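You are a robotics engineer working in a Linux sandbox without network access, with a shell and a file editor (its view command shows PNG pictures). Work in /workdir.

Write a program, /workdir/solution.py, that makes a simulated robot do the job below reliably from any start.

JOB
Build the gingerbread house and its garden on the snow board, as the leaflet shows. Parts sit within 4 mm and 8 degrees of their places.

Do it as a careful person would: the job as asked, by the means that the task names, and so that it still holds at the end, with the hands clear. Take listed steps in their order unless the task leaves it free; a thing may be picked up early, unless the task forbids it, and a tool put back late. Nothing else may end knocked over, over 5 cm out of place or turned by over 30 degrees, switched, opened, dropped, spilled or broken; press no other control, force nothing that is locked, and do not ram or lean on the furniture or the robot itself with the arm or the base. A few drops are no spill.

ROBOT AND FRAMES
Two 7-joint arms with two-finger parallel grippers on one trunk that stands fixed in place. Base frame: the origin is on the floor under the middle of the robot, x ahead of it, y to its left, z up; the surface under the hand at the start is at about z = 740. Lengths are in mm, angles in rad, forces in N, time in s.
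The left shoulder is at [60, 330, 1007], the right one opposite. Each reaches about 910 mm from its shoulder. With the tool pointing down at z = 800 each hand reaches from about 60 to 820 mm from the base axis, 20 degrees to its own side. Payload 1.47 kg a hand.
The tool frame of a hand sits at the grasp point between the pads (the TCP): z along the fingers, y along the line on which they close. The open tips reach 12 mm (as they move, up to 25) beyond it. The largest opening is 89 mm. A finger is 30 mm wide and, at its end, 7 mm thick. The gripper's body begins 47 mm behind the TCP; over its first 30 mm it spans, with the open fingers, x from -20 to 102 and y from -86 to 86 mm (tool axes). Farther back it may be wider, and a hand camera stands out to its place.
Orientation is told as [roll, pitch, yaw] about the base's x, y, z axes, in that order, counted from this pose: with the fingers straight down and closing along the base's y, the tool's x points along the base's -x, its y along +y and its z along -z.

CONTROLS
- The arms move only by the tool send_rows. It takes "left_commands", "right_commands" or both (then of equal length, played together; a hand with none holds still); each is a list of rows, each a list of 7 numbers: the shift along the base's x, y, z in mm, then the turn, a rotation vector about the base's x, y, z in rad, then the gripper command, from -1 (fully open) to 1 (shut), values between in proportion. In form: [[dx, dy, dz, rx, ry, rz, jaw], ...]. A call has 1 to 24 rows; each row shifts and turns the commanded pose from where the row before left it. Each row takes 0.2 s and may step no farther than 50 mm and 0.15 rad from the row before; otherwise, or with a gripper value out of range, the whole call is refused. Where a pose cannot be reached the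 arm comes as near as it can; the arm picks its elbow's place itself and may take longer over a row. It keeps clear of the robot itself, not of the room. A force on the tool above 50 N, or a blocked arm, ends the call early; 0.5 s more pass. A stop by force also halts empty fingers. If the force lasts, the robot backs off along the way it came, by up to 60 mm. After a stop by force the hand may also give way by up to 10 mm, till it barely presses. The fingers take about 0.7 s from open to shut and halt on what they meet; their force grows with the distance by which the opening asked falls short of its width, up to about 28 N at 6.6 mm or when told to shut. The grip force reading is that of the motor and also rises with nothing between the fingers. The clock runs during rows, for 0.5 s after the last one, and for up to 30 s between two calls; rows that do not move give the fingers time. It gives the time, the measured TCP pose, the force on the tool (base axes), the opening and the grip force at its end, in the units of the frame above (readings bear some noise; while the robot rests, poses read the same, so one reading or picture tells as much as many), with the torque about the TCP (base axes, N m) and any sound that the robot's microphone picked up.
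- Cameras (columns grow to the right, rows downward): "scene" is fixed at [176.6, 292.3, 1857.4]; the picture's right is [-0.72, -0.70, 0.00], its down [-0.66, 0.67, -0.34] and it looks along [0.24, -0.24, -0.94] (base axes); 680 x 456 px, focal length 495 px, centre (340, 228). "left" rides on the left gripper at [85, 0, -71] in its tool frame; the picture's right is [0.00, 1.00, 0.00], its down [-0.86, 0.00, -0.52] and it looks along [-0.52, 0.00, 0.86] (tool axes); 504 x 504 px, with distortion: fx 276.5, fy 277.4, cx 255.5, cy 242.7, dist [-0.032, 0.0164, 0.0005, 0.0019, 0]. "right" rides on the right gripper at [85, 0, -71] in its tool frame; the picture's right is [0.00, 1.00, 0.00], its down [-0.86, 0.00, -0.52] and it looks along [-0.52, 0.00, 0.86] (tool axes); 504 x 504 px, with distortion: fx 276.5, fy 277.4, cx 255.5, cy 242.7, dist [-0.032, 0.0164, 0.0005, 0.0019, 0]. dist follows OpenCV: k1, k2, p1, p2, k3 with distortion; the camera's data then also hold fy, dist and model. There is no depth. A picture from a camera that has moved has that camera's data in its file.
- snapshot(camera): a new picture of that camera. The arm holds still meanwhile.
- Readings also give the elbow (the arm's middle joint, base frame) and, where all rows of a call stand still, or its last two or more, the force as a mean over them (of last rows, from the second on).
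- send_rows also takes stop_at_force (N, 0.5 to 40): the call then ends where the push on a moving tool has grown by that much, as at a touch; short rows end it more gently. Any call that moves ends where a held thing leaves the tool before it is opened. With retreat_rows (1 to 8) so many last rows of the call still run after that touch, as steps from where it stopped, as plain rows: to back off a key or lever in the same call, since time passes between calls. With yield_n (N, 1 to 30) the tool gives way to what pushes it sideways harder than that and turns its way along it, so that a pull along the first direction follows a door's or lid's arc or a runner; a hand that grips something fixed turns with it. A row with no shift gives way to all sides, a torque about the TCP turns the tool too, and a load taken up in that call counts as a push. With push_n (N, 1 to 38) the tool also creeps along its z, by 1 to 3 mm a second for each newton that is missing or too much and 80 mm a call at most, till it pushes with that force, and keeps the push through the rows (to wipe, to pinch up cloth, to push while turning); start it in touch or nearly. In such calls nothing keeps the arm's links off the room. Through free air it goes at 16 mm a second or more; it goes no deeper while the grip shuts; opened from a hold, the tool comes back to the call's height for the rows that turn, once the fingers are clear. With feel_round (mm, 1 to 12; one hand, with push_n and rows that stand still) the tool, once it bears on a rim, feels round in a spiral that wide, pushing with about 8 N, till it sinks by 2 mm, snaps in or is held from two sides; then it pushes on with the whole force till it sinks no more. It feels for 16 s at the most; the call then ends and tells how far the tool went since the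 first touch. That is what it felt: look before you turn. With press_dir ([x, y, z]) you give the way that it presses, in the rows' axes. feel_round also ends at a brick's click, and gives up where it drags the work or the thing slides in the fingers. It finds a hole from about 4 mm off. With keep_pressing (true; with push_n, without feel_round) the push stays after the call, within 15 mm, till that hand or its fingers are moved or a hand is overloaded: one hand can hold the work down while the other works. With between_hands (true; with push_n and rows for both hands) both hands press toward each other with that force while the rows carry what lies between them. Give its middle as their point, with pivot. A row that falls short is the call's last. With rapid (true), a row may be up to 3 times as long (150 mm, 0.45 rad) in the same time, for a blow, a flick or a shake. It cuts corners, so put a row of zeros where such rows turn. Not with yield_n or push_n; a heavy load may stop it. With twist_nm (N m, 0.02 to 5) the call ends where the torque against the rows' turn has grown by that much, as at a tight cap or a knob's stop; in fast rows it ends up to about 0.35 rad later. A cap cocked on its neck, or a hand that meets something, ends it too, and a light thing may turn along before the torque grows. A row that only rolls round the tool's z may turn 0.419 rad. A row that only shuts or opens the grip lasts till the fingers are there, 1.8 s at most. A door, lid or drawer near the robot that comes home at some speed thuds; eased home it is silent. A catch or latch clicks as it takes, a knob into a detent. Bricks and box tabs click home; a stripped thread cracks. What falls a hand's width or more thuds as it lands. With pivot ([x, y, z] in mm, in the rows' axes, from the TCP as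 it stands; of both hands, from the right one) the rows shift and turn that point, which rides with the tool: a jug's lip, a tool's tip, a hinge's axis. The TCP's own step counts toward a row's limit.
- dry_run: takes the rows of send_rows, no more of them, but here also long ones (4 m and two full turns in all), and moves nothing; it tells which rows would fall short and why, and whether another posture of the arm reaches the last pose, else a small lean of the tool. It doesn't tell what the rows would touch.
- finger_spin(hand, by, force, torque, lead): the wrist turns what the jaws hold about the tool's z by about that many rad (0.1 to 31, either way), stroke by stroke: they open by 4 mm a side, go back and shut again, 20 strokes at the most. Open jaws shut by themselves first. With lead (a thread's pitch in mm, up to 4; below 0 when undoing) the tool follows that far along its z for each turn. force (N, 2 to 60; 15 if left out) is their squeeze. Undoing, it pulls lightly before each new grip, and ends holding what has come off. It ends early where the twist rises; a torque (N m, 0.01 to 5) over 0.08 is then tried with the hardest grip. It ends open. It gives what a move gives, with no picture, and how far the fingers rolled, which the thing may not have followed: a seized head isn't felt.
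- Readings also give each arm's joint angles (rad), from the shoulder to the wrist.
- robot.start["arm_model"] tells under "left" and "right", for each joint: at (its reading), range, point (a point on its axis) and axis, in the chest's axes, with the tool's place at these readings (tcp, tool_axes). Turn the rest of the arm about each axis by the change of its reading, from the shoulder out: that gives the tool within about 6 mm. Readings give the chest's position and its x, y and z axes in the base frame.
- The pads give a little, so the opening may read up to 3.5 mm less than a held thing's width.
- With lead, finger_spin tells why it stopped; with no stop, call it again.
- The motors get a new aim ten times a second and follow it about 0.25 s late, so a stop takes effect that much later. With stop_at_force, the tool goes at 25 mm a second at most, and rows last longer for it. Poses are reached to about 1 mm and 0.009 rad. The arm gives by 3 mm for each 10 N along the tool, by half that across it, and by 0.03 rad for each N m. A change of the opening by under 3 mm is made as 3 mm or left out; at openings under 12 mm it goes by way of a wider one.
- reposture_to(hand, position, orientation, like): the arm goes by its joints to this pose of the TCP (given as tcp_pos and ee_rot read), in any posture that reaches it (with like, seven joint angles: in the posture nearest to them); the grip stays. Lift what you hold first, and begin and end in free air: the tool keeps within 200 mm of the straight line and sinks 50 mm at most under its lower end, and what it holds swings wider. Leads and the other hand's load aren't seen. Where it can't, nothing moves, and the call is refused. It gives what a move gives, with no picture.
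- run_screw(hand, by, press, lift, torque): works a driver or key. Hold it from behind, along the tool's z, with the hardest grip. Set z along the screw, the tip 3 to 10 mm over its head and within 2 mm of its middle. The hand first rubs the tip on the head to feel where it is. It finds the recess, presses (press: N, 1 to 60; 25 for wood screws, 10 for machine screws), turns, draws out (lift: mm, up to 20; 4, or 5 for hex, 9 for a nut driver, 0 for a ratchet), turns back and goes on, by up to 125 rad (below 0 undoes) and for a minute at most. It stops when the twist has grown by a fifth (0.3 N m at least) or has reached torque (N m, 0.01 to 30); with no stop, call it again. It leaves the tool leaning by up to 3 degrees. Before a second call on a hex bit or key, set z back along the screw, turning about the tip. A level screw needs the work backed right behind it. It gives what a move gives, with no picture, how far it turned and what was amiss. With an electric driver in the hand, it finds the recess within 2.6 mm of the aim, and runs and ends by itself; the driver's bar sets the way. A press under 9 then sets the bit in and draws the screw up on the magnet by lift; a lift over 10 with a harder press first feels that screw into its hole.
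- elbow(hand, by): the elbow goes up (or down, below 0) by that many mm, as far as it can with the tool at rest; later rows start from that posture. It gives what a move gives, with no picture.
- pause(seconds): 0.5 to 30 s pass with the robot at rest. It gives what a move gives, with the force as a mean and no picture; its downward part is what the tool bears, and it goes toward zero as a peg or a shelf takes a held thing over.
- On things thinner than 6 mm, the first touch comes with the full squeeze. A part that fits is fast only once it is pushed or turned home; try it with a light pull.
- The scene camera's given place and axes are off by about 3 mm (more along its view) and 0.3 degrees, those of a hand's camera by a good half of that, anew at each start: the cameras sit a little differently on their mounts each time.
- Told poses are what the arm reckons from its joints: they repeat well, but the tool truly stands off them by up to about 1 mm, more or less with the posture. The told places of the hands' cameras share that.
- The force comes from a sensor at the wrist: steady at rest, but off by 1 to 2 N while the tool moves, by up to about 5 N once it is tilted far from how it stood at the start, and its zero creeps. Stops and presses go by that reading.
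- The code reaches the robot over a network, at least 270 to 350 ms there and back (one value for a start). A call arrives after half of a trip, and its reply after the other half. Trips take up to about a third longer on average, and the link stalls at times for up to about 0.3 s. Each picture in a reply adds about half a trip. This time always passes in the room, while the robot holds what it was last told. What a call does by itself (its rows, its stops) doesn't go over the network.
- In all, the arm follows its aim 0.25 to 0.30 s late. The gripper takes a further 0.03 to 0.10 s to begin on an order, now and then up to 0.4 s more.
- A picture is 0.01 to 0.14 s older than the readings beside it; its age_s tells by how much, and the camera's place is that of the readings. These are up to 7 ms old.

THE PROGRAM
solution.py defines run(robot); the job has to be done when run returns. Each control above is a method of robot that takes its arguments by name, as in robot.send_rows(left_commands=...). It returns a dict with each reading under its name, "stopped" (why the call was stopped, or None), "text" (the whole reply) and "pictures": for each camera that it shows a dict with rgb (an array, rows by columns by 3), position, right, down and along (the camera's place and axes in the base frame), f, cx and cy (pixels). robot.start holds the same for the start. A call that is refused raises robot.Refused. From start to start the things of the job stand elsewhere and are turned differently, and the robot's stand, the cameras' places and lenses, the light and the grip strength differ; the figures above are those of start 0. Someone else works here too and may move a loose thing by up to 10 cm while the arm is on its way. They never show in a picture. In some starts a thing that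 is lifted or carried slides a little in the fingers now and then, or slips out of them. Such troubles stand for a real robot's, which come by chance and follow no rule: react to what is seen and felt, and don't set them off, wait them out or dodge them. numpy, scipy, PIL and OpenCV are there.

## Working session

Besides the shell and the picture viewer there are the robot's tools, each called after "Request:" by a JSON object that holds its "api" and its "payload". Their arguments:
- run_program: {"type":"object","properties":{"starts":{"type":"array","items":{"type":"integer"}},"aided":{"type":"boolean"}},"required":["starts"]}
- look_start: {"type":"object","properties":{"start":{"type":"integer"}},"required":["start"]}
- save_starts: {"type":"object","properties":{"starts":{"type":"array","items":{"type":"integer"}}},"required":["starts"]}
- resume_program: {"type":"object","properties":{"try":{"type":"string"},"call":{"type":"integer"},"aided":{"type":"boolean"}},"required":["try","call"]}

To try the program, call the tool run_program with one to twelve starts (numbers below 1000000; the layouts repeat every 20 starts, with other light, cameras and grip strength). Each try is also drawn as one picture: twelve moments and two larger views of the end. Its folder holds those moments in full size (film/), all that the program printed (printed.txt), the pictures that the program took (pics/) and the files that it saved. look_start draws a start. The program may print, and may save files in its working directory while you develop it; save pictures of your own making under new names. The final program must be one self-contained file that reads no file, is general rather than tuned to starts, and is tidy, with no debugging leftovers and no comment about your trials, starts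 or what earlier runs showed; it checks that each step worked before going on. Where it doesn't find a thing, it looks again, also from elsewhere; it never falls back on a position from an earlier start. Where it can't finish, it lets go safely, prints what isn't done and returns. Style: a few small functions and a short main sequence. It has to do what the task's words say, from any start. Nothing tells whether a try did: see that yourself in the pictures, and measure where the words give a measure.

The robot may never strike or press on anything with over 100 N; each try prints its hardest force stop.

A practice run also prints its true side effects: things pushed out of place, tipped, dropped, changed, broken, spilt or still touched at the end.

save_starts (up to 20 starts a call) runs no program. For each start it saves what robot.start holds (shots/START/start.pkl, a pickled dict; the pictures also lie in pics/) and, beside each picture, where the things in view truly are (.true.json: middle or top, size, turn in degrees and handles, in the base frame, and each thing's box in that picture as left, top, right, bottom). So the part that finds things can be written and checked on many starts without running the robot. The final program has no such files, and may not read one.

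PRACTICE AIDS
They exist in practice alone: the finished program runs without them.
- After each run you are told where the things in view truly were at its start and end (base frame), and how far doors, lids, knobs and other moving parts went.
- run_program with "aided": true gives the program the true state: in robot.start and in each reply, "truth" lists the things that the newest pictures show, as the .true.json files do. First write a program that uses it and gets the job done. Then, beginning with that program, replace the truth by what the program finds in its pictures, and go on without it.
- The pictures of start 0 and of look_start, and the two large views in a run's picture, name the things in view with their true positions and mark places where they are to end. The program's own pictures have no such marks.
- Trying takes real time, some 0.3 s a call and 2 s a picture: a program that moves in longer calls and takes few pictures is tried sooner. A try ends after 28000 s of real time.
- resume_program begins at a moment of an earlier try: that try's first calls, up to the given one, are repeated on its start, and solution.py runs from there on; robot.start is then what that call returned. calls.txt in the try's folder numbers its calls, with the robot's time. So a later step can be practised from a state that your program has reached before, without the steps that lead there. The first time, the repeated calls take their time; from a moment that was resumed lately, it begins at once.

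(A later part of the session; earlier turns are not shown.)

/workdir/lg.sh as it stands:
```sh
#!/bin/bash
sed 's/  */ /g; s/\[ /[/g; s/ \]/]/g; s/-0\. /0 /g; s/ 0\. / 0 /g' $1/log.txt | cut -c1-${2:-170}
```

```bash
cd /workdir; python3 ev.py 018; ./lg.sh runs/018_start100 150 | grep -v " find " | head -330
```

```text
018_start100 BAD 1804.9 s fails 6 thuds 0 | red lol-27 [276, 9, -28] tilt 78
018_start101 BAD 1641.4 s fails 5 thuds 0 | chocola+0 [230, 82, -17] tilt 90
018_start106 BAD 1071.4 s fails 0 thuds 0 | upper t+113 [3, 3, 0] tilt 0; red lol-27 [2, 2, 0] tilt 6; yellow +27 [1, -17, -10] tilt 66
018_start117 BAD 1852.7 s fails 18 thuds 0 | gable w+0 [0, 3, 1] tilt 3; gable w+0 [0, 93, 1] tilt 3; side wa+43 [-85, 2, 0] tilt 0; roof pa+44 [-127, 43, -48] tilt 11; roof pa-44 [-39, 43, -48] tilt 11; red lol-27 [-310, 167, -28] tilt 78
[22.0 c14 p2] == back gable
[22.0 c14 p2] plan back gable: left cost 0.10 grip [0. 0 129. 0 0. 0.] goal [0. 68. -12. 0 0. 180.]
[46.6 c21 p3] fit wall rack d [-2. -1.2 -0.1 -0.1 0 -0.9] share 0.75 n 738 
[46.6 c21 p3] fit back gable d [0.2 -0.1 0.1 -0.3 0.1 -0.1] share 0.69 n 285 true: [0.5 2. 0.3] yaw -0 tilt 0/0
[56.0 c26 p3] grip 0.8 width 6.4 force 26.3
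[68.6 c32 p4] fit snow board d [-1.3 0.9 1. 0.2 0.1 -0.] share 0.96 n 1060 
[68.6 c32 p4] hand back gable pinch 25.8 width 6.4 true: [0.2 0.7 1.6] yaw -0 tilt 3/3
[79.3 c37 p5] fit snow board d [0.1 0.1 -0.3 0 0.1 0.] share 0.94 n 916 
[79.3 c37 p5] gauge [0.1 -7.8 -1.1] F [-0.2 -0.2 0.5] true: [0.2 0.3 0.7] yaw -0 tilt 3/3
[85.3 c39 p5] dip [0. 0.] at [0.2 0.4 -5.6] F [-0.3 -0.2 -0.2]
[88.7 c40 p5] slide [4.2 0.1 -6.4] F [-0.4 0 -0.2]
[91.1 c41 p5] upright [-1.5 0.4 5.8 0.4 0.2 0.1] F [-0.3 -0.1 -0.2]
[93.1 c42 p5] push [-1.2 -0.2 0 0.4 0.3 0.1] F [-0.2 0.2 1.2]
[99.2 c47 p6] fit snow board d [-0.1 0 0.1 0 -0.1 0.] share 0.95 n 1045 
[99.2 c47 p6] fit back gable d [-1.5 0.1 1.6 0.1 -0.1 0.1] share 0.92 n 287 true: [-0.6 0.2 0.4] yaw -0 tilt 0/0
[99.2 c47 p6] == front gable
[99.2 c47 p6] plan front gable: left cost 0.11 grip [0. 0 129. 0 0. 0.] goal [0. -22. -12. 0 0. 180.]
[113.2 c53 p7] fit wall rack d [0.2 -0.8 -0.7 -0.2 0 -0.1] share 0.80 n 647 
[113.2 c53 p7] fit front gable d [-0.4 -0.4 0 -0.2 -0.1 0.1] share 0.71 n 291 true: [-0.5 1.6 1.] yaw 0 tilt 0/0
[122.5 c58 p7] grip 0.8 width 6.0 force 25.9
[135.2 c64 p8] fit snow board d [0.1 -0.2 -0.4 -0.1 0 0.] share 0.99 n 731 
[135.2 c64 p8] hand front gable pinch 26.0 width 6.0 true: [-0.7 0.5 -4.] yaw -0 tilt 3/3
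[142.9 c69 p9] fit snow board d [-0.2 0.3 0.1 0.1 0.1 -0.] share 0.95 n 679 
[142.9 c69 p9] gauge [0.3 -8.1 10.6] F [-0.4 -0.2 1.2] true: [-1.4 0.5 -11.1] yaw -0 tilt 2/3
[148.7 c71 p9] dip [0. 0.] at [0.1 -0.2 -4.9] F [-0.3 -0.5 -0.4]
[151.6 c72 p9] slide [3. -0.5 -5.6] F [-0.3 0.4 -0.7]
[153.9 c73 p9] upright [0.2 0.3 7.1 0.3 -0.2 0.1] F [-0.1 1. -0.3]
[155.9 c74 p9] push [-0.2 -0.7 1.2 0.3 -0.1 -0.] F [-0.3 -0.1 0.8]
[162.2 c79 p10] fit snow board d [0. -0.2 -0.1 -0.1 0 0.] share 0.99 n 730 
[162.2 c79 p10] fit front gable d [-0.6 0.2 -0.2 0.3 -0.5 -0.2] share 0.89 n 287 true: [-1.5 -0.9 1.1] yaw -0 tilt 0/0
[162.2 c79 p10] == right wall
[162.2 c79 p10] plan right wall: left cost 0.36 grip [0. 0 63. 0 0. 0.] goal [43. 23. 0 0. 0 -90.]
[176.1 c85 p11] fit wall rack d [0.5 -0.6 0.6 0 -0.1 0.1] share 0.77 n 390 
[176.1 c85 p11] fit right wall d [0.2 -0.1 0 -0.1 0 0.1] share 0.67 n 189 true: [-0.6 1.4 0.4] yaw -0 tilt 0/0
[185.4 c90 p11] grip 0.8 width 6.4 force 26.3
[194.5 c95 p12] fit snow board d [-0.6 -0.4 0 -0.2 0 0.1] share 0.97 n 1172 
[194.5 c95 p12] hand right wall pinch 26.5 width 6.0 true: [-1. 0.4 0.1] yaw -0 tilt 0/0
[200.2 c99 p13] fit snow board d [0.1 -0.5 0.2 0 0.1 -0.1] share 0.94 n 906 
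[205.8 c101 p13] touch [0. 0.] at [0.9 -0.4 -1.6] F [-0.2 -0.2 0.2] true: [-2.5 -0.2 14.8] yaw -0 tilt 0/0
[215.4 c103 p13] push [-0.4 0.3 0 0 0.1 0.] F [-0.3 -0.4 0.9]
[221.5 c108 p14] fit snow board d [0. 0.5 0.1 0.1 -0.1 0.1] share 0.95 n 817 
[221.5 c108 p14] fit right wall d [-0.4 -0.6 0.5 -0.3 -0.3 -0.2] share 0.85 n 98 true: [-0.4 0.6 -0.] yaw -0 tilt 0/0
[221.5 c108 p14] == left wall
[221.5 c108 p14] plan left wall: left cost 0.34 grip [0. 0 63. 0 0. 0.] goal [-43. 23. 0 0. 0 -90.]
[231.4 c113 p15] fit wall rack d [-0.3 -1.8 0.2 0 0 0.2] share 0.78 n 333 
[231.4 c113 p15] fit left wall d [-0.3 0.3 0 0.3 -0.1 -0.] share 0.80 n 240 true: [-0.2 1.2 -0.] yaw -0 tilt 0/0
[240.5 c118 p15] grip 0.8 width 6.4 force 26.9
[249.4 c123 p16] fit snow board d [-0.1 -0.1 -0.4 -0.1 0.1 -0.1] share 1.00 n 1172 
[249.4 c123 p16] hand left wall pinch 26.6 width 6.4 true: [-0.7 0.4 0.3] yaw -0 tilt 1/0
[255.2 c127 p17] fit snow board d [0.3 -0.1 0.1 0 0 0.1] share 0.98 n 885 
[260.8 c129 p17] touch [0. 0.] at [0.2 -0.2 -1.4] F [-0.2 -0.5 -0.1] true: [0.2 0.6 13.7] yaw -0 tilt 0/0
[270.1 c131 p17] push [-0.6 0.1 0.2 -0.1 -0.2 -0.1] F [-0.3 -0.1 2.]
[276.3 c136 p18] fit snow board d [-0.2 -0.2 0.2 0 0. -0.] share 0.99 n 797 
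[276.3 c136 p18] fit left wall d [-0.3 -0.7 0.9 0.2 -0.1 -0.4] share 0.83 n 96 true: [-1.2 0.6 1.1] yaw -0 tilt 0/0
[276.3 c136 p18] == door
[276.3 c136 p18] plan door: right cost 1.44 grip [0 17.5 46.6 0 -25. -90.] goal [0. -35. -12. 0 0. 180.]
[292.0 c143 p19] fit garden rack d [-0.5 -0.3 -0.3 0 -0.1 0.1] share 0.81 n 416 
[292.0 c143 p19] fit door d [0 -0.1 -0.2 0.1 -0.1 -0.] share 0.92 n 77 true: [0.1 0.4 -0.4] yaw 0 tilt 0/0
[301.3 c148 p19] grip 0.8 width 31.5 force 14.7
[315.3 c154 p20] fit snow board d [0.7 1.3 0.1 0.2 0 0.2] share 1.00 n 891 
[315.3 c154 p20] hand door pinch 14.9 width 31.5 true: [-0.7 0 -0.1] yaw 0 tilt 11/11
[325.7 c159 p21] fit snow board d [0 -0.5 -0.1 0 0 -0.1] share 0.99 n 682 
[325.7 c159 p21] gauge [-0.3 -7.8 0.1] F [0.1 0.8 0.5] true: [0.2 0.3 -0.4] yaw 1 tilt 11/11
[325.7 c159 p21] fit door d [0 0.8 0 -0.7 0 0.2] share 0.46 n 54 true: [0.2 0.3 -0.4] yaw 1 tilt 11/11
[331.8 c161 p21] dip [0. 0.] at [0.7 0.2 -4.8] F [0.2 0.6 -0.4]
[334.5 c162 p21] slide [3.5 0.2 -4.3] F [-0.5 1.2 0.6]
[337.0 c163 p21] upright [-0.9 -0.5 7.3 0 0 -0.2] F [-0.1 1.9 -0.2]
[339.2 c164 p21] push [-1. -0.1 0.5 0 0.2 -0.3] F [-0.4 0.7 0.9]
[345.3 c169 p22] fit snow board d [0.3 0.4 0 0.1 0 0.] share 1.00 n 827 
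[345.3 c169 p22] fit door d [-0.1 0.4 1.1 -0.7 -0.7 0.] share 0.67 n 76 true: [-0.3 -0.3 0.2] yaw -0 tilt 0/0
[345.3 c169 p22] == roof panel
[345.3 c169 p22] plan roof panel: left cost 0.56 grip [0. 4.5 33.8 0 0. 180.] goal [33.6 23. 88.9 45. 0 90.]
[364.4 c178 p23] fit roof panel d [-1.6 -0.1 -0.5 0 -0.1 -0.2] share 0.86 n 304 true: [-0.4 0 -0.7] yaw -0 tilt 0/0
[374.1 c183 p23] STOP send_rows stopped in row 1 (left hand): the held thing left the tool; the commanded pose is now the measured one
[374.1 c183 p23] grip 0.8 width 17.7 force 2.2
[377.5 c185 p23] grip 1.5 width 17.2 force 3.3
[388.1 c191 p24] fit snow board d [-1.3 -1.2 0.8 -0.1 0 -0.1] share 0.96 n 592 
[388.1 c191 p24] hand roof panel pinch 3.3 width 17.2 true: [1.2 -0.2 -0.1] yaw -0 tilt 44/45
[388.1 c191 p24] hold roof panel d [-0.1 0.2 -1.1 0.6 0.2 -0.2] share 0.96
[394.0 c195 p25] fit snow board d [0. 0 -0.1 0 0 0.] share 0.95 n 518 
[394.0 c195 p25] hold roof panel d [0. -0.1 0.7 -0.3 -0.4 0.1] share 0.97
[399.6 c197 p25] touch [0. 0.] at [-0.4 0 -1.4] F [0.3 -1.2 -1.2] true: [2.4 -0.6 15.1] yaw -1 tilt 44/45
[405.3 c198 p25] push [-0.9 -0.7 0.8 0.1 0.3 0.2] F [0.2 -1.5 -0.8]
[411.4 c203 p26] fit snow board d [0.1 0.2 0 0 0 -0.] share 1.00 n 602 
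[411.4 c203 p26] fit roof panel d [-1. -2.4 -0.3 1.6 0.5 -0.4] share 0.95 n 173 true: [0.6 -3.3 1.5] yaw -0 tilt 45/45
[411.4 c203 p26] == roof panel
[411.4 c203 p26] plan roof panel: left cost 0.48 grip [0. 4.5 33.8 0 0. 0.] goal [-33.6 23. 88.9 45. 0 -90.]
[420.7 c208 p27] fit roof panel d [-1.8 -1.4 0.4 0 -0.1 -0.1] share 0.89 n 308 true: [-1.8 0.3 -0.1] yaw -0 tilt 0/0
[430.5 c213 p27] STOP send_rows stopped in row 1 (left hand): the held thing left the tool; the commanded pose is now the measured one
[430.5 c213 p27] grip 0.8 width 17.7 force 0.6
[433.9 c215 p27] grip 1.5 width 17.2 force 5.5
[443.3 c220 p28] fit snow board d [0.5 0.2 -0.8 0.1 0 0.1] share 0.98 n 581 
[443.3 c220 p28] hand roof panel pinch 5.0 width 17.2 true: [-0.3 -0.4 0.1] yaw 1 tilt 45/45
[443.3 c220 p28] hold roof panel d [1.7 -0.3 -0.8 -0.8 -0.6 0.3] share 0.78
[449.2 c224 p29] fit snow board d [0. 0.1 -0.2 0.1 0 0.] share 0.97 n 528 
[449.2 c224 p29] hold roof panel d [-0.2 -0.2 -1.3 -0.5 0.4 0.1] share 0.88
[454.8 c226 p29] touch [0. 0.] at [-0.2 -0.2 -0.8] F [-1.1 -0.3 0.3] true: [-1.3 0.4 13.6] yaw 1 tilt 46/45
[463.1 c228 p29] push [-0.3 -0.2 -1.4 0.1 -0.1 -0.] F [-1. -0.3 0.4]
[469.3 c233 p30] fit snow board d [-0.1 -0.1 -0.1 0 0.1 -0.] share 0.97 n 572 
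[469.3 c233 p30] fit roof panel d [-0.8 -1.3 1.4 0.3 -0.2 -0.1] share 0.97 n 114 true: [-2. -1.3 0.9] yaw -0 tilt 45/45
[469.3 c233 p30] == candy stick
[469.3 c233 p30] plan candy stick: left cost 0.45 grip [0. 0 21.7 0 0. 0.] goal [0. 23. 131. 0 0. -90.]
[480.0 c239 p31] fit candy stick d [1.6 -0.6 0.1 0 0 0.] share 0.82 n 275 true: -
[489.4 c244 p31] grip 0.8 width 12.0 force 4.9
[491.8 c246 p31] grip 1.5 width 12.0 force 6.3
[500.9 c251 p32] fit snow board d [-0.5 0 0.3 -0.1 0 -0.1] share 1.00 n 1079 
[500.9 c251 p32] hand candy stick pinch 6.3 width 12.0 true: -
[506.5 c255 p33] fit snow board d [0 0 -0.1 0 0 -0.] share 0.97 n 918 
[512.0 c257 p33] touch [0. 0.] at [0. 0.6 0.5] F [0. -1.4 0.2] true: -
[513.7 c258 p33] push [-0.2 0.6 0.2 0.3 0 -0.] F [-0.1 -0.9 0.3]
[519.8 c263 p34] fit snow board d [0. -0.3 0.1 0.1 0 -0.] share 1.00 n 1105 
[519.8 c263 p34] fit candy stick d [-0.2 -0.4 0.5 0.4 0.5 -0.1] share 0.84 n 207 true: -
[519.8 c263 p34] == lower tree
[519.8 c263 p34] plan lower tree: left cost 0.66 grip [-8.5 0 56.5 0 20. 180.] goal [-113. -22. -12. 0 0. 0.]
[529.0 c268 p35] fit garden rack d [0.1 -0.2 -0.3 -0.2 0 -0.1] share 0.89 n 497 
[529.0 c268 p35] fit lower tree d [-0.1 -0.2 0 -0.2 0 0.2] share 0.96 n 139 true: [0.3 0.2 -0.6] yaw 0 tilt 0/0
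[538.3 c273 p35] grip 0.8 width 6.4 force 23.9
[549.2 c279 p36] fit snow board d [0.5 0.9 -0.2 -0.1 0 -0.] share 1.00 n 558 
[549.2 c279 p36] hand lower tree pinch 24.0 width 6.4 true: [0.3 0.2 -0.1] yaw -0 tilt 8/8
[559.2 c284 p37] fit snow board d [0.2 -0.5 0.2 0.3 0 0.1] share 1.00 n 495 
[559.2 c284 p37] gauge [-0.1 -7.9 0.1] F [-0.4 -0.5 0.7] true: [0.2 -0.6 -0.2] yaw -0 tilt 8/8
[564.2 c286 p37] dip [0. 0.] at [-0.8 0 -0.1] F [-0.5 -0.5 0.6]
[569.1 c288 p37] dip [0. 1.5] at [0.1 1.1 -4.2] F [-0.5 -0.4 0.4]
[571.8 c289 p37] slide [-2.8 1.3 -4.3] F [-0.7 -1.1 0.7]
[574.1 c290 p37] upright [-0.2 1.6 7.5 -0.4 0 -0.] F [0. -1. 0.4]
[576.1 c291 p37] push [0.1 1.3 0.4 -0.4 -0.3 0.1] F [-0.3 -1. 0.7]
[582.3 c296 p38] fit snow board d [-0.1 0.5 -0.2 0.1 0 -0.] share 1.00 n 486 
[582.3 c296 p38] fit lower tree d [-0.3 0 0.2 -0.6 -0.9 0.2] share 0.88 n 138 true: [0.4 0.2 0.9] yaw -0 tilt 0/0
[582.3 c296 p38] == lower tree
[582.3 c296 p38] plan lower tree: right cost 0.26 grip [0. 0 58. 0 0. 0.] goal [113. -22. -12. 0 0. 180.]
[596.0 c303 p39] fit garden rack d [0.2 -0.2 0.3 -0.1 -0.1 -0.] share 0.80 n 427 
[596.0 c303 p39] fit lower tree d [0.1 -0.1 0 -0.1 0 -0.] share 0.94 n 113 true: [-0.1 0.4 -1.] yaw 0 tilt 0/0
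[605.1 c308 p39] grip 0.8 width 6.0 force 25.8
[619.1 c314 p40] fit snow board d [0.4 0 0.4 -0.1 0 0.1] share 0.80 n 729 
[619.1 c314 p40] hand lower tree pinch 25.4 width 6.0 true: [-1. 0.2 -0.6] yaw 0 tilt 8/8
[629.6 c319 p41] fit snow board d [-0.1 0.1 0.1 -0.1 0 0.] share 0.87 n 543 
[629.6 c319 p41] gauge [-0.8 -7.8 -0.] F [-0.1 -0.2 0.4] true: [-0.7 0.5 -0.1] yaw -0 tilt 7/8
[635.3 c321 p41] dip [0. 0.] at [0.1 0.2 -5.3] F [0.1 0.2 -0.5]
[637.6 c322 p41] slide [2.7 0.2 -4.8] F [0.7 0.9 -0.8]
[640.0 c323 p41] upright [0.2 0.5 6.1 0.3 0.4 -0.1] F [0.1 -0.2 -0.7]
[642.0 c324 p41] push [0.6 0.1 0.2 0.3 0.3 -0.1] F [0. -0.4 0.4]
[648.2 c329 p42] fit snow board d [0.3 0 0. 0 0. -0.] share 0.91 n 576 
[648.2 c329 p42] fit lower tree d [0 0 0.6 -0.3 0.3 -0.4] share 0.96 n 118 true: [0.1 0.3 -0.4] yaw -0 tilt 0/0
[648.2 c329 p42] == upper tree
[648.2 c329 p42] plan upper tree: left cost 0.94 grip [-8.5 0 69.5 0 -20. 0.] goal [-113. -22. 1. 0 0. -90.]
[667.0 c337 p43] fit garden rack d [0.1 -1.1 -0.6 -0.1 0.1 -0.2] share 0.78 n 309 
[667.0 c337 p43] fit upper tree d [-0.1 0.1 0 0. 0 0.3] share 0.58 n 114 true: [-0.6 1.6 0.4] yaw 1 tilt 0/0
[676.5 c342 p43] grip 0.8 width 6.4 force 24.8
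[688.2 c348 p44] fit snow board d [-2.7 -0.6 0 0 0 -0.] share 0.93 n 251 
[688.2 c348 p44] hand upper tree pinch 24.7 width 6.4 true: [0.2 0.3 -0.] yaw -0 tilt 0/0
[693.9 c352 p45] fit snow board d [0.8 0.5 -0.1 0 -0.1 0.4] share 1.00 n 276 
[699.5 c354 p45] touch [0. 0.] at [0.2 -0.2 -1.7] F [-0.1 -0.9 0.2] true: [-0.3 -0.3 14.7] yaw -1 tilt 0/0
[705.2 c355 p45] push [-0.6 0.1 -1.1 -0.2 0.1 0.1] F [-0.4 -0.5 2.4]
[711.4 c360 p46] fit snow board d [-0.2 -0.3 0.1 0 -0.1 0.] share 1.00 n 288 
[711.4 c360 p46] fit upper tree d [0. 0.6 0.8 0.3 0.3 1.4] share 0.94 n 63 true: [-1.3 0.9 0.] yaw 0 tilt 0/0
[711.4 c360 p46] == upper tree
[711.4 c360 p46] plan upper tree: right cost 0.53 grip [0. 0 71. 0 0. 0.] goal [113. -22. 1. 0 0. -90.]
[730.1 c368 p47] fit garden rack d [0.4 0.7 -0.4 0 0 0.2] share 0.80 n 301 
[730.1 c368 p47] fit upper tree d [-0.1 0 0 0 0 -0.1] share 0.78 n 79 true: [-0.2 -0.2 0.8] yaw 0 tilt 0/0
[739.5 c373 p47] grip 0.8 width 6.4 force 26.3
[751.4 c379 p48] fit snow board d [2.6 -0.3 -0.7 0 0 0.] share 0.84 n 448 
[751.4 c379 p48] hand upper tree pinch 25.4 width 6.4 true: [0. -0.1 0.5] yaw 0 tilt 1/1
[757.1 c383 p49] fit snow board d [0 -0.7 0 0. 0 0.1] share 0.91 n 241 
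[762.7 c385 p49] touch [0. 0.] at [-0.2 -0.6 -0.3] F [0.6 0 -1.] true: [-1.2 0.1 10.5] yaw -1 tilt 0/0
[768.1 c386 p49] push [-0.6 -1.4 1.3 0 0.3 0.1] F [0.4 -0.5 1.4]
[774.2 c391 p50] fit snow board d [-0.1 0.4 0 0 -0.1 -0.] share 0.91 n 279 
[774.2 c391 p50] fit upper tree d [-0.1 -0.7 0.5 0.4 0.8 0.4] share 0.86 n 58 true: [-0.9 -0.4 0.] yaw 0 tilt 0/0
[774.2 c391 p50] == fence
[774.2 c391 p50] plan fence: right cost 1.10 grip [0 5.2 41.1 0 -15. -90.] goal [-85. -82. -12. 0 0. 180.]
[783.7 c396 p51] fit garden rack d [-0.3 -0.1 0.7 0.1 -0.1 0.1] share 0.86 n 292 
[783.7 c396 p51] fit fence d [0. 0 0 0 0 -0.] share 0.59 n 70 true: [-0.6 0.1 0.] yaw -1 tilt 0/0
[793.1 c401 p51] grip 0.8 width 63.9 force 13.9
[805.9 c407 p52] fit snow board d [-0.3 1.2 0.4 0 0.1 -0.5] share 1.00 n 501 
[805.9 c407 p52] hand fence pinch 13.7 width 63.9 true: [-0.5 1.3 -5.1] yaw 0 tilt 6/6
[815.1 c412 p53] fit snow board d [-0.4 -0.1 0.2 0 0.2 0.1] share 0.90 n 351 
[815.1 c412 p53] gauge [-0.5 -7.8 4.6] F [1. 0 -0.9] true: [0. 1.1 -4.6] yaw -0 tilt 5/6
[815.1 c412 p53] fit fence d [-0.2 1.7 -0.2 0.4 -0.4 0.] share 0.69 n 80 true: [-0.4 1.1 -0.1] yaw -0 tilt 5/6
[821.1 c414 p53] dip [0. 0.] at [-0.2 -0.3 -5.2] F [0.7 0.3 -0.7]
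[824.0 c415 p53] slide [-3.7 -0.2 -5.6] F [0.8 -0.5 -1.3]
[825.8 c416 p53] upright [0.5 0.5 5.9 0 -0.1 0.1] F [0.8 -0.2 -1.4]
[828.1 c417 p53] push [0.8 0.1 0.3 -0.1 0 0.] F [0.9 -0.2 -0.5]
[834.3 c422 p54] fit snow board d [0.4 0 0.4 0.1 0 -0.] share 0.99 n 467 
[834.3 c422 p54] fit fence d [0.4 0.4 0.3 0.3 0.5 -0.6] share 0.90 n 70 true: [0.5 0 -0.3] yaw -0 tilt 0/0
[834.3 c422 p54] == fence
[834.3 c422 p54] plan fence: right cost 0.82 grip [0 5.2 41.1 0 -15. -90.] goal [85. -82. -12. 0 0. 180.]
[848.7 c428 p55] fit garden rack d [-0.2 0.1 0.3 0 0 -0.2] share 0.83 n 233 
[848.7 c428 p55] fit fence d [0. 0.1 -0.1 -0.1 0 -0.] share 0.73 n 70 true: [0.2 -0.2 -0.2] yaw -0 tilt 0/0
[858.3 c433 p55] grip 0.8 width 63.9 force 13.5
[871.8 c439 p56] fit snow board d [-0.7 -0.6 -0.4 0 0 0.] share 1.00 n 434 
[871.8 c439 p56] hand fence pinch 13.5 width 63.9 true: [0. 0.5 -6.6] yaw -0 tilt 5/5
[880.5 c444 p57] fit snow board d [0.2 0.1 0.4 0 0.1 -0.1] share 0.89 n 337 
[880.5 c444 p57] gauge [-1. -6.8 6.3] F [1. 0.3 -0.5] true: [-0.2 1. -6.4] yaw -0 tilt 5/5
[880.5 c444 p57] fit fence d [0.1 1.4 0 0.5 0.1 -0.1] share 0.74 n 82 true: [0.4 1. -0.2] yaw -0 tilt 5/5
[886.4 c446 p57] dip [0. 0.] at [0.3 -0.4 -4.3] F [0.9 0.1 -0.7]
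[889.6 c447 p57] slide [4.1 -0.1 -3.9] F [0.9 1.3 -0.9]
[891.5 c448 p57] upright [-1. 0.6 7.7 0.2 0.1 0.3] F [1.4 2.2 -0.1]
[893.7 c449 p57] push [-1.1 0.4 0 0.2 0.1 0.3] F [1.2 0.6 -0.3]
[899.9 c454 p58] fit snow board d [0.1 0.1 -0.4 0 0 0.] share 1.00 n 496 
[899.9 c454 p58] fit fence d [-1. 0.1 0.2 0.2 0.1 0.2] share 0.96 n 69 true: [-0.9 -0.2 0.1] yaw 1 tilt 0/0
[899.9 c454 p58] == red lollipop
[899.9 c454 p58] plan red lollipop: right cost 0.36 grip [-19.4 0 6.9 180. -82. 180.] goal [316.8 -145.8 751. 0 78. 180.]
[932.1 c460 p59] fit red lollipop d [0.1 -1.8 1.4 -1.1 0 0.2] share 0.78 n 89 true: [-0.5 -1.6 -0.4] yaw 89 tilt 78/78
[941.1 c465 p59] grip 0.8 width 22.1 force 3.1
[943.6 c467 p59] grip 1.5 width 21.6 force 4.9
[962.9 c475 p59] plan red lollipop: left cost 1.19 grip [-18.9 0 8.2 0 -39. 0.] goal [-27. -80. 32. 0 0. 135.]
[985.6 c483 p60] fit red lollipop d [-0.1 -1. -0.3 0.2 0 -0.] share 0.78 n 123 true: [-0.6 -0.4 -0.6] yaw 87 tilt 78/78
[994.6 c488 p60] grip 0.8 width 22.1 force 4.1
[1007.0 c494 p61] fit snow board d [0.1 -0.4 -0.2 -0.1 -0.1 -0.1] share 0.98 n 256 
[1007.0 c494 p61] hand red lollipop pinch 4.2 width 22.1 true: [-0.3 0.1 -0.6] yaw 80 tilt 1/0
[1016.9 c499 p62] fit snow board d [0.1 -0.5 0.3 0.1 0.1 -0.2] share 0.92 n 249 
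[1016.9 c499 p62] gauge [-0.2 -7.4 -0.] F [0.2 -0.6 0.4] true: [-1. 0.3 0.5] yaw 79 tilt 1/0
[1016.9 c499 p62] fit red lollipop d [2. 0.4 0 -0.1 0.9 -0.] share 0.56 n 108 true: [-1. 0.3 0.5] yaw 79 tilt 1/0
[1021.6 c501 p62] dip [0. 0.] at [-0.2 0.4 -0.1] F [0.2 -0.5 -0.5]
[1025.5 c503 p62] dip [0.5 -1.] at [0.8 -0.9 -0.3] F [0.3 -0.7 -0.3]
[1029.4 c505 p62] dip [-1.5 -0.5] at [-1.9 -0.1 -0.4] F [0.4 -0.8 -0.4]
[1033.7 c507 p62] dip [1. 1.5] at [0.9 1.6 -0.6] F [0.2 -0.7 0.]
[1038.2 c509 p62] dip [-1. -2.] at [-1.1 -2.1 -0.7] F [0.4 -0.9 0.2]
[1042.2 c511 p62] dip [2. 0.] at [1.2 -0.5 -0.9] F [0.2 -0.7 0.1]
[1046.3 c513 p62] dip [-1.5 2.] at [-0.9 2. -1.] F [0.3 -0.9 0.2]
[1055.5 c518 p63] fit snow board d [0.7 -0.2 -0.1 0 0 -0.] share 0.87 n 253 
[1055.5 c518 p63] gauge [-0.3 -7.8 -1.] F [0.1 -0.8 0.3] true: [-2.9 0.2 0.5] yaw 79 tilt 2/0
[1055.5 c518 p63] fit red lollipop d [1.5 0.1 0 -0.1 0.9 -0.] share 0.43 n 101 true: [-2.9 0.2 -0.5] yaw 79 tilt 2/0
[1060.3 c520 p63] dip [0. 0.] at [-0.2 0.3 -0.3] F [0. -0.9 -0.2]
[1064.3 c522 p63] dip [0.5 -1.] at [0. -0.5 -0.5] F [0.2 -0.9 -0.1]
[1068.3 c524 p63] dip [1.5 0.5] at [1.6 0.7 -0.5] F [0. -0.9 0.1]
[1072.3 c526 p63] dip [-2. 0.] at [-2.3 -0.3 -0.4] F [0.2 -0.9 -0.2]
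[1076.4 c528 p63] dip [-0.5 2.] at [-1.2 2.2 -0.7] F [0.2 -0.7 0.5]
[1080.7 c530 p63] dip [0.5 -2.] at [0.4 -1.7 -0.7] F [0.2 -1.1 0.]
[1085.1 c532 p63] dip [1. 2.5] at [0.8 2.5 -0.9] F [0.3 -0.9 -0.4]
[1094.5 c537 p64] fit snow board d [0. 0.2 0.2 0 0 0.] share 0.85 n 248 
[1094.5 c537 p64] gauge [-0.9 -7.7 -1.5] F [0.2 -0.8 -0.2] true: [-3.4 0 1.8] yaw 79 tilt 4/0
[1094.5 c537 p64] fit red lollipop d [1.3 0 0 0 1.4 -0.] share 0.41 n 100 true: [-3.4 0 0.3] yaw 79 tilt 4/0
[1099.1 c539 p64] dip [0. 0.] at [0.5 -0.4 -0.3] F [0.2 -0.6 -0.1]
[1103.0 c541 p64] dip [-1. 0.5] at [-0.6 0.4 -0.4] F [0.2 -0.8 -0.1]
[1107.2 c543 p64] dip [1. 1.5] at [1.4 1.4 -0.4] F [0.2 -0.7 -0.4]
[1111.4 c545 p64] dip [-1. -1.5] at [-1. -1.5 -0.4] F [0.1 -0.8 -0.4]
[1115.3 c547 p64] dip [1.5 -1.5] at [1.6 -1.5 -0.6] F [0. -0.8 0.]
[1119.5 c549 p64] dip [-1. 2.] at [-1.3 2.2 -0.7] F [0.1 -0.9 -0.5]
[1123.6 c551 p64] dip [-2.5 0.] at [-2.2 -0.1 -0.9] F [0.2 -0.9 -0.3]
[1132.9 c556 p65] fit snow board d [0.2 -0.3 -0.2 0 0 0.] share 0.81 n 252 
[1132.9 c556 p65] gauge [0.1 -7.9 -0.5] F [0.2 -0.8 0.2] true: [-3.7 0.5 0.1] yaw 79 tilt 5/0
[1132.9 c556 p65] fit red lollipop d [0. -0.1 0 0 0.6 0.] share 0.42 n 99 true: [-3.7 0.5 -0.4] yaw 79 tilt 5/0
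[1136.9 c558 p65] dip [0. 0.] at [-0.2 0.5 2.4] F [0.2 -0.9 -0.3]
[1140.2 c560 p65] dip [0.5 -1.] at [0.8 -1.4 2.3] F [0.1 -0.9 0.]
[1144.0 c562 p65] dip [-1.5 -0.5] at [-2. -0.2 1.9] F [0.2 -1.2 0.5]
[1147.8 c564 p65] dip [1.5 1.] at [1.5 1.3 1.7] F [0.1 -0.8 -0.5]
[1151.6 c566 p65] dip [-1. -1.5] at [-0.2 -1.8 1.6] F [0.2 -1.2 -0.1]
[1155.4 c568 p65] dip [-1. 2.] at [-1.2 2.7 1.6] F [0.1 -1. -0.6]
[1159.1 c570 p65] dip [2. -0.5] at [2.4 -0.3 1.6] F [0.1 -1. -0.5]
[1161.0 c571 p65] FAIL transfer it does not go in 4.4 22.1
[1182.1 c579 p65] FAIL it does not go in true: [-38.3 -270.4 17.7] yaw -58 tilt 5/78
[1187.3 c581 p65] == red lollipop
[1187.3 c581 p65] plan red lollipop: left cost 1.50 grip [-17.4 0 11.1 0 -30. 0.] goal [-27. -80. 32. 0 0. 135.]
[1203.5 c586 p66] fit red lollipop d [-0.7 -0.8 -2.5 0.9 0 -0.2] share 0.76 n 108 true: [-3. 0.6 -3.] yaw 85 tilt 78/78
[1212.4 c591 p66] grip 0.8 width 22.1 force 3.4
[1215.0 c593 p66] grip 1.5 width 21.6 force 4.8
[1228.6 c599 p67] fit snow board d [-1.1 1.1 -0.2 0 0 0.2] share 0.99 n 268 
[1228.6 c599 p67] hand red lollipop pinch 4.7 width 21.6 true: [-1.4 0.2 -1.4] yaw 78 tilt 3/0
[1238.2 c604 p68] fit snow board d [0. -0.6 0.1 0 0 -0.2] share 0.95 n 253 
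[1238.2 c604 p68] gauge [0.1 -7.1 1.5] F [0. -0.8 0.] true: [-0.5 0.2 -0.9] yaw 78 tilt 3/0
[1238.2 c604 p68] fit red lollipop d [-0.7 -0.1 0 0.1 -1. -0.] share 0.60 n 78 true: [-0.5 0.2 0.6] yaw 78 tilt 3/0
[1243.2 c606 p68] dip [0. 0.] at [0.1 0.3 -0.9] F [-0.2 -1.2 0.5]
[1247.5 c608 p68] dip [-0.5 -1.] at [-0.5 -1.2 -0.8] F [0. -1. -0.2]
[1251.8 c610 p68] dip [1.5 0.] at [1.9 0.5 -1.4] F [0. -0.9 1.2]
[1256.0 c612 p68] dip [-1.5 1.] at [-1.6 1.1 -1.3] F [0. -1. 0.3]
[1260.5 c614 p68] dip [1.5 -1.5] at [1. -1.7 -1.9] F [-0.2 -1.3 -0.1]
[1265.1 c616 p68] dip [0.5 2.] at [0.6 2.3 -1.9] F [0. -0.9 -0.3]
[1269.9 c618 p68] dip [-2. -1.] at [-2.2 -0.6 -1.8] F [0. -1.2 -0.2]
[1279.3 c623 p69] fit snow board d [0.3 0 0 0 0 -0.] share 0.88 n 257 
[1279.3 c623 p69] gauge [0. -7.9 -1.9] F [0.1 -1.2 0.3] true: [-1. 1.1 1.5] yaw 78 tilt 3/0
[1279.3 c623 p69] fit red lollipop d [-0.3 0 0 0.1 -0.9 -0.] share 0.57 n 87 true: [-1. 1.1 -0.4] yaw 78 tilt 3/0
[1284.3 c625 p69] dip [0. 0.] at [-0.1 -0.3 -0.3] F [0.2 -1.1 0.]
[1288.1 c627 p69] dip [0.5 1.] at [0. 1.4 -0.5] F [0.1 -1.1 -0.1]
[1292.1 c629 p69] dip [1.5 -0.5] at [1.8 0.1 -0.4] F [0.1 -1.1 0.2]
[1296.1 c631 p69] dip [-1.5 -0.5] at [-1.4 -0.5 -0.6] F [0.1 -1.1 -0.3]
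[1300.2 c633 p69] dip [0.5 -2.] at [0.1 -1.6 -0.7] F [-0.4 -1.1 0.6]
[1304.5 c635 p69] dip [-2. 1.5] at [-2.1 1.7 -0.8] F [0. -1.2 -0.3]
[1308.6 c637 p69] dip [2. -2.] at [1.9 -2.3 -0.7] F [0.1 -1.1 -0.1]
[1317.8 c642 p70] fit snow board d [-0.1 0 0.2 0 0 -0.] share 0.93 n 252 
[1317.8 c642 p70] gauge [-0.1 -7.6 -1.] F [0. -1.2 0.] true: [-1.4 1.2 1.4] yaw 77 tilt 5/0
[1317.8 c642 p70] fit red lollipop d [0.5 0 0 0 0.1 -0.] share 0.52 n 82 true: [-1.4 1.2 0.4] yaw 77 tilt 5/0
[1322.5 c644 p70] dip [0. 0.] at [-0.3 0 -0.6] F [-0.1 -1.3 0.1]
[1326.6 c646 p70] dip [1. -0.5] at [0.8 -0.6 -0.5] F [0.1 -1.1 -0.4]
[1330.8 c648 p70] dip [0.5 1.5] at [0.4 1.9 -0.6] F [0.1 -1.3 -0.4]
[1335.0 c650 p70] dip [-1.5 -1.] at [-1. -1. -1.1] F [0.3 -0.9 0.2]
[1339.2 c652 p70] dip [-2. 1.] at [-1.4 1. -1.5] F [0. -1.2 -0.4]
[1344.0 c654 p70] dip [2. 0.5] at [2.2 0.8 -1.7] F [0.1 -1.2 -0.2]
[1348.7 c656 p70] dip [0.5 -2.5] at [0.2 -2.1 -2.5] F [0. -1.4 0.1]
[1350.5 c657 p70] push [-1.9 1.2 9.1 -0.1 0.1 0.] F [-0.1 -1.5 0.7]
[1360.4 c662 p71] fit snow board d [0.2 0 0.1 0 0 -0.] share 0.88 n 247 
[1360.4 c662 p71] gauge [0.4 -7.4 -3.3] F [0. -1.2 0.5] true: [-2. 2.4 2.6] yaw 77 tilt 8/0
[1360.4 c662 p71] fit red lollipop d [-1.1 -0.3 0 0.2 -1.5 -0.] share 0.51 n 86 true: [-2. 2.4 -0.7] yaw 77 tilt 8/0
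[1365.3 c664 p71] dip [0. 0.] at [-0.6 0.5 -0.4] F [0.2 -1. 0.4]
[1369.5 c666 p71] dip [1. -0.5] at [1.1 0 -0.8] F [0.1 -1.2 0.8]
[1373.6 c668 p71] dip [-0.5 -1.5] at [-0.4 -2.3 -0.6] F [-0.1 -1.4 0.1]
[1377.9 c670 p71] dip [-1.5 -0.5] at [-1.8 -0.2 -0.8] F [0. -1.3 0.]
[1382.0 c672 p71] dip [0.5 2.] at [0.4 2.1 -1.] F [0.1 -1.1 0.3]
[1386.5 c674 p71] dip [1.5 -1.5] at [1.7 -1.2 -1.6] F [0. -1.1 0.4]
[1391.3 c676 p71] dip [-2. 2.] at [-2. 1.7 -2.] F [0. -1.1 -0.1]
[1393.5 c677 p71] FAIL transfer it does not go in 4.8 22.1
[1415.1 c685 p71] FAIL it does not go in true: [-35.7 -272.7 23.6] yaw -60 tilt 8/78
[1420.2 c687 p71] == yellow lollipop
[1420.2 c687 p71] plan yellow lollipop: right cost 1.19 grip [-18.9 0 8.2 0 -39. 0.] goal [27. -80. 32. 0 0. 60.]
[1452.4 c696 p72] fit yellow lollipop d [-0.3 0.2 -0.7 0.2 0 -0.] share 0.82 n 122 true: [-0.6 1.5 -0.5] yaw 87 tilt 78/78
[1461.4 c701 p72] grip 0.8 width 22.1 force 3.5
[1463.8 c703 p72] grip 1.5 width 21.6 force 5.0
[1475.2 c709 p73] fit snow board d [-0.6 0.4 0 0 0.1 0.2] share 0.97 n 267 
[1475.2 c709 p73] hand yellow lollipop pinch 6.2 width 21.6 true: [0.1 -0.7 -0.9] yaw 79 tilt 1/0
[1485.5 c714 p74] fit snow board d [-0.2 -1.8 0.4 0 0.1 -0.1] share 0.85 n 246 
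[1485.5 c714 p74] gauge [0.2 -5.9 -0.1] F [1.1 0.4 0.1] true: [0 -0.4 -0.9] yaw 79 tilt 1/0
[1485.5 c714 p74] fit yellow lollipop d [0.7 -0.3 0.1 0.2 0.7 -0.] share 0.56 n 104 true: [0 -0.4 -1.1] yaw 79 tilt 1/0
[1490.3 c716 p74] dip [0. 0.] at [-0.1 0.4 -0.] F [1. 0 -0.1]
[1494.3 c718 p74] dip [0.5 -1.] at [0. -0.5 -0.] F [1.1 0.2 0.]
[1498.3 c720 p74] dip [2. 0.] at [2.2 0 -0.1] F [1.1 0.1 0.3]
[1502.6 c722 p74] dip [-2. 0.] at [-2.1 0.1 -0.3] F [1. 0.3 -0.1]
[1506.6 c724 p74] dip [0. 2.] at [0.2 2.2 -0.5] F [0.9 0.4 0.1]
[1511.0 c726 p74] dip [0. -2.] at [-0.4 -1.8 -0.6] F [1.1 0.3 -0.3]
[1515.3 c728 p74] dip [1.5 -2.] at [1.4 -2. -0.7] F [1.1 0.6 -0.1]
[1524.2 c733 p75] fit snow board d [-0.2 -0.7 0.3 0 0.1 0.1] share 0.84 n 246 
[1524.2 c733 p75] gauge [0. -7.4 -1.] F [1.1 0.2 -0.1] true: [-1.3 -0.3 0.6] yaw 78 tilt 1/0
[1524.2 c733 p75] fit yellow lollipop d [-0.6 -0.1 0 0 -0.7 0.] share 0.47 n 101 true: [-1.3 -0.3 -0.4] yaw 78 tilt 1/0
[1529.3 c735 p75] dip [0. 0.] at [-0.1 -0.3 -0.5] F [0.9 0.2 -0.2]
[1533.5 c737 p75] dip [0.5 1.] at [0.6 1.3 -0.4] F [1.2 0.9 0.1]
[1537.5 c739 p75] dip [-1.5 0.] at [-1.5 0.4 -0.6] F [1.2 0.2 0.5]
[1541.7 c741 p75] dip [1.5 -1.] at [1.3 -1. -0.9] F [1.4 0.5 0.]
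[1545.8 c743 p75] dip [-1. -2.] at [-1.1 -1.9 -1.2] F [1.1 0.3 -0.6]
[1550.3 c745 p75] dip [2.5 0.5] at [3.1 -0.3 -1.5] F [0.9 0.2 -0.7]
[1555.0 c747 p75] dip [-1. 2.5] at [-0.9 2.9 -1.5] F [1.4 0.4 0.1]
[1565.0 c752 p76] fit snow board d [-0.1 -0.1 -0.2 0 0 0.] share 0.80 n 235 
[1565.0 c752 p76] gauge [0.4 -8.3 -1.5] F [0.8 0.2 -0.4] true: [-1.4 -0.2 1.2] yaw 79 tilt 4/0
```

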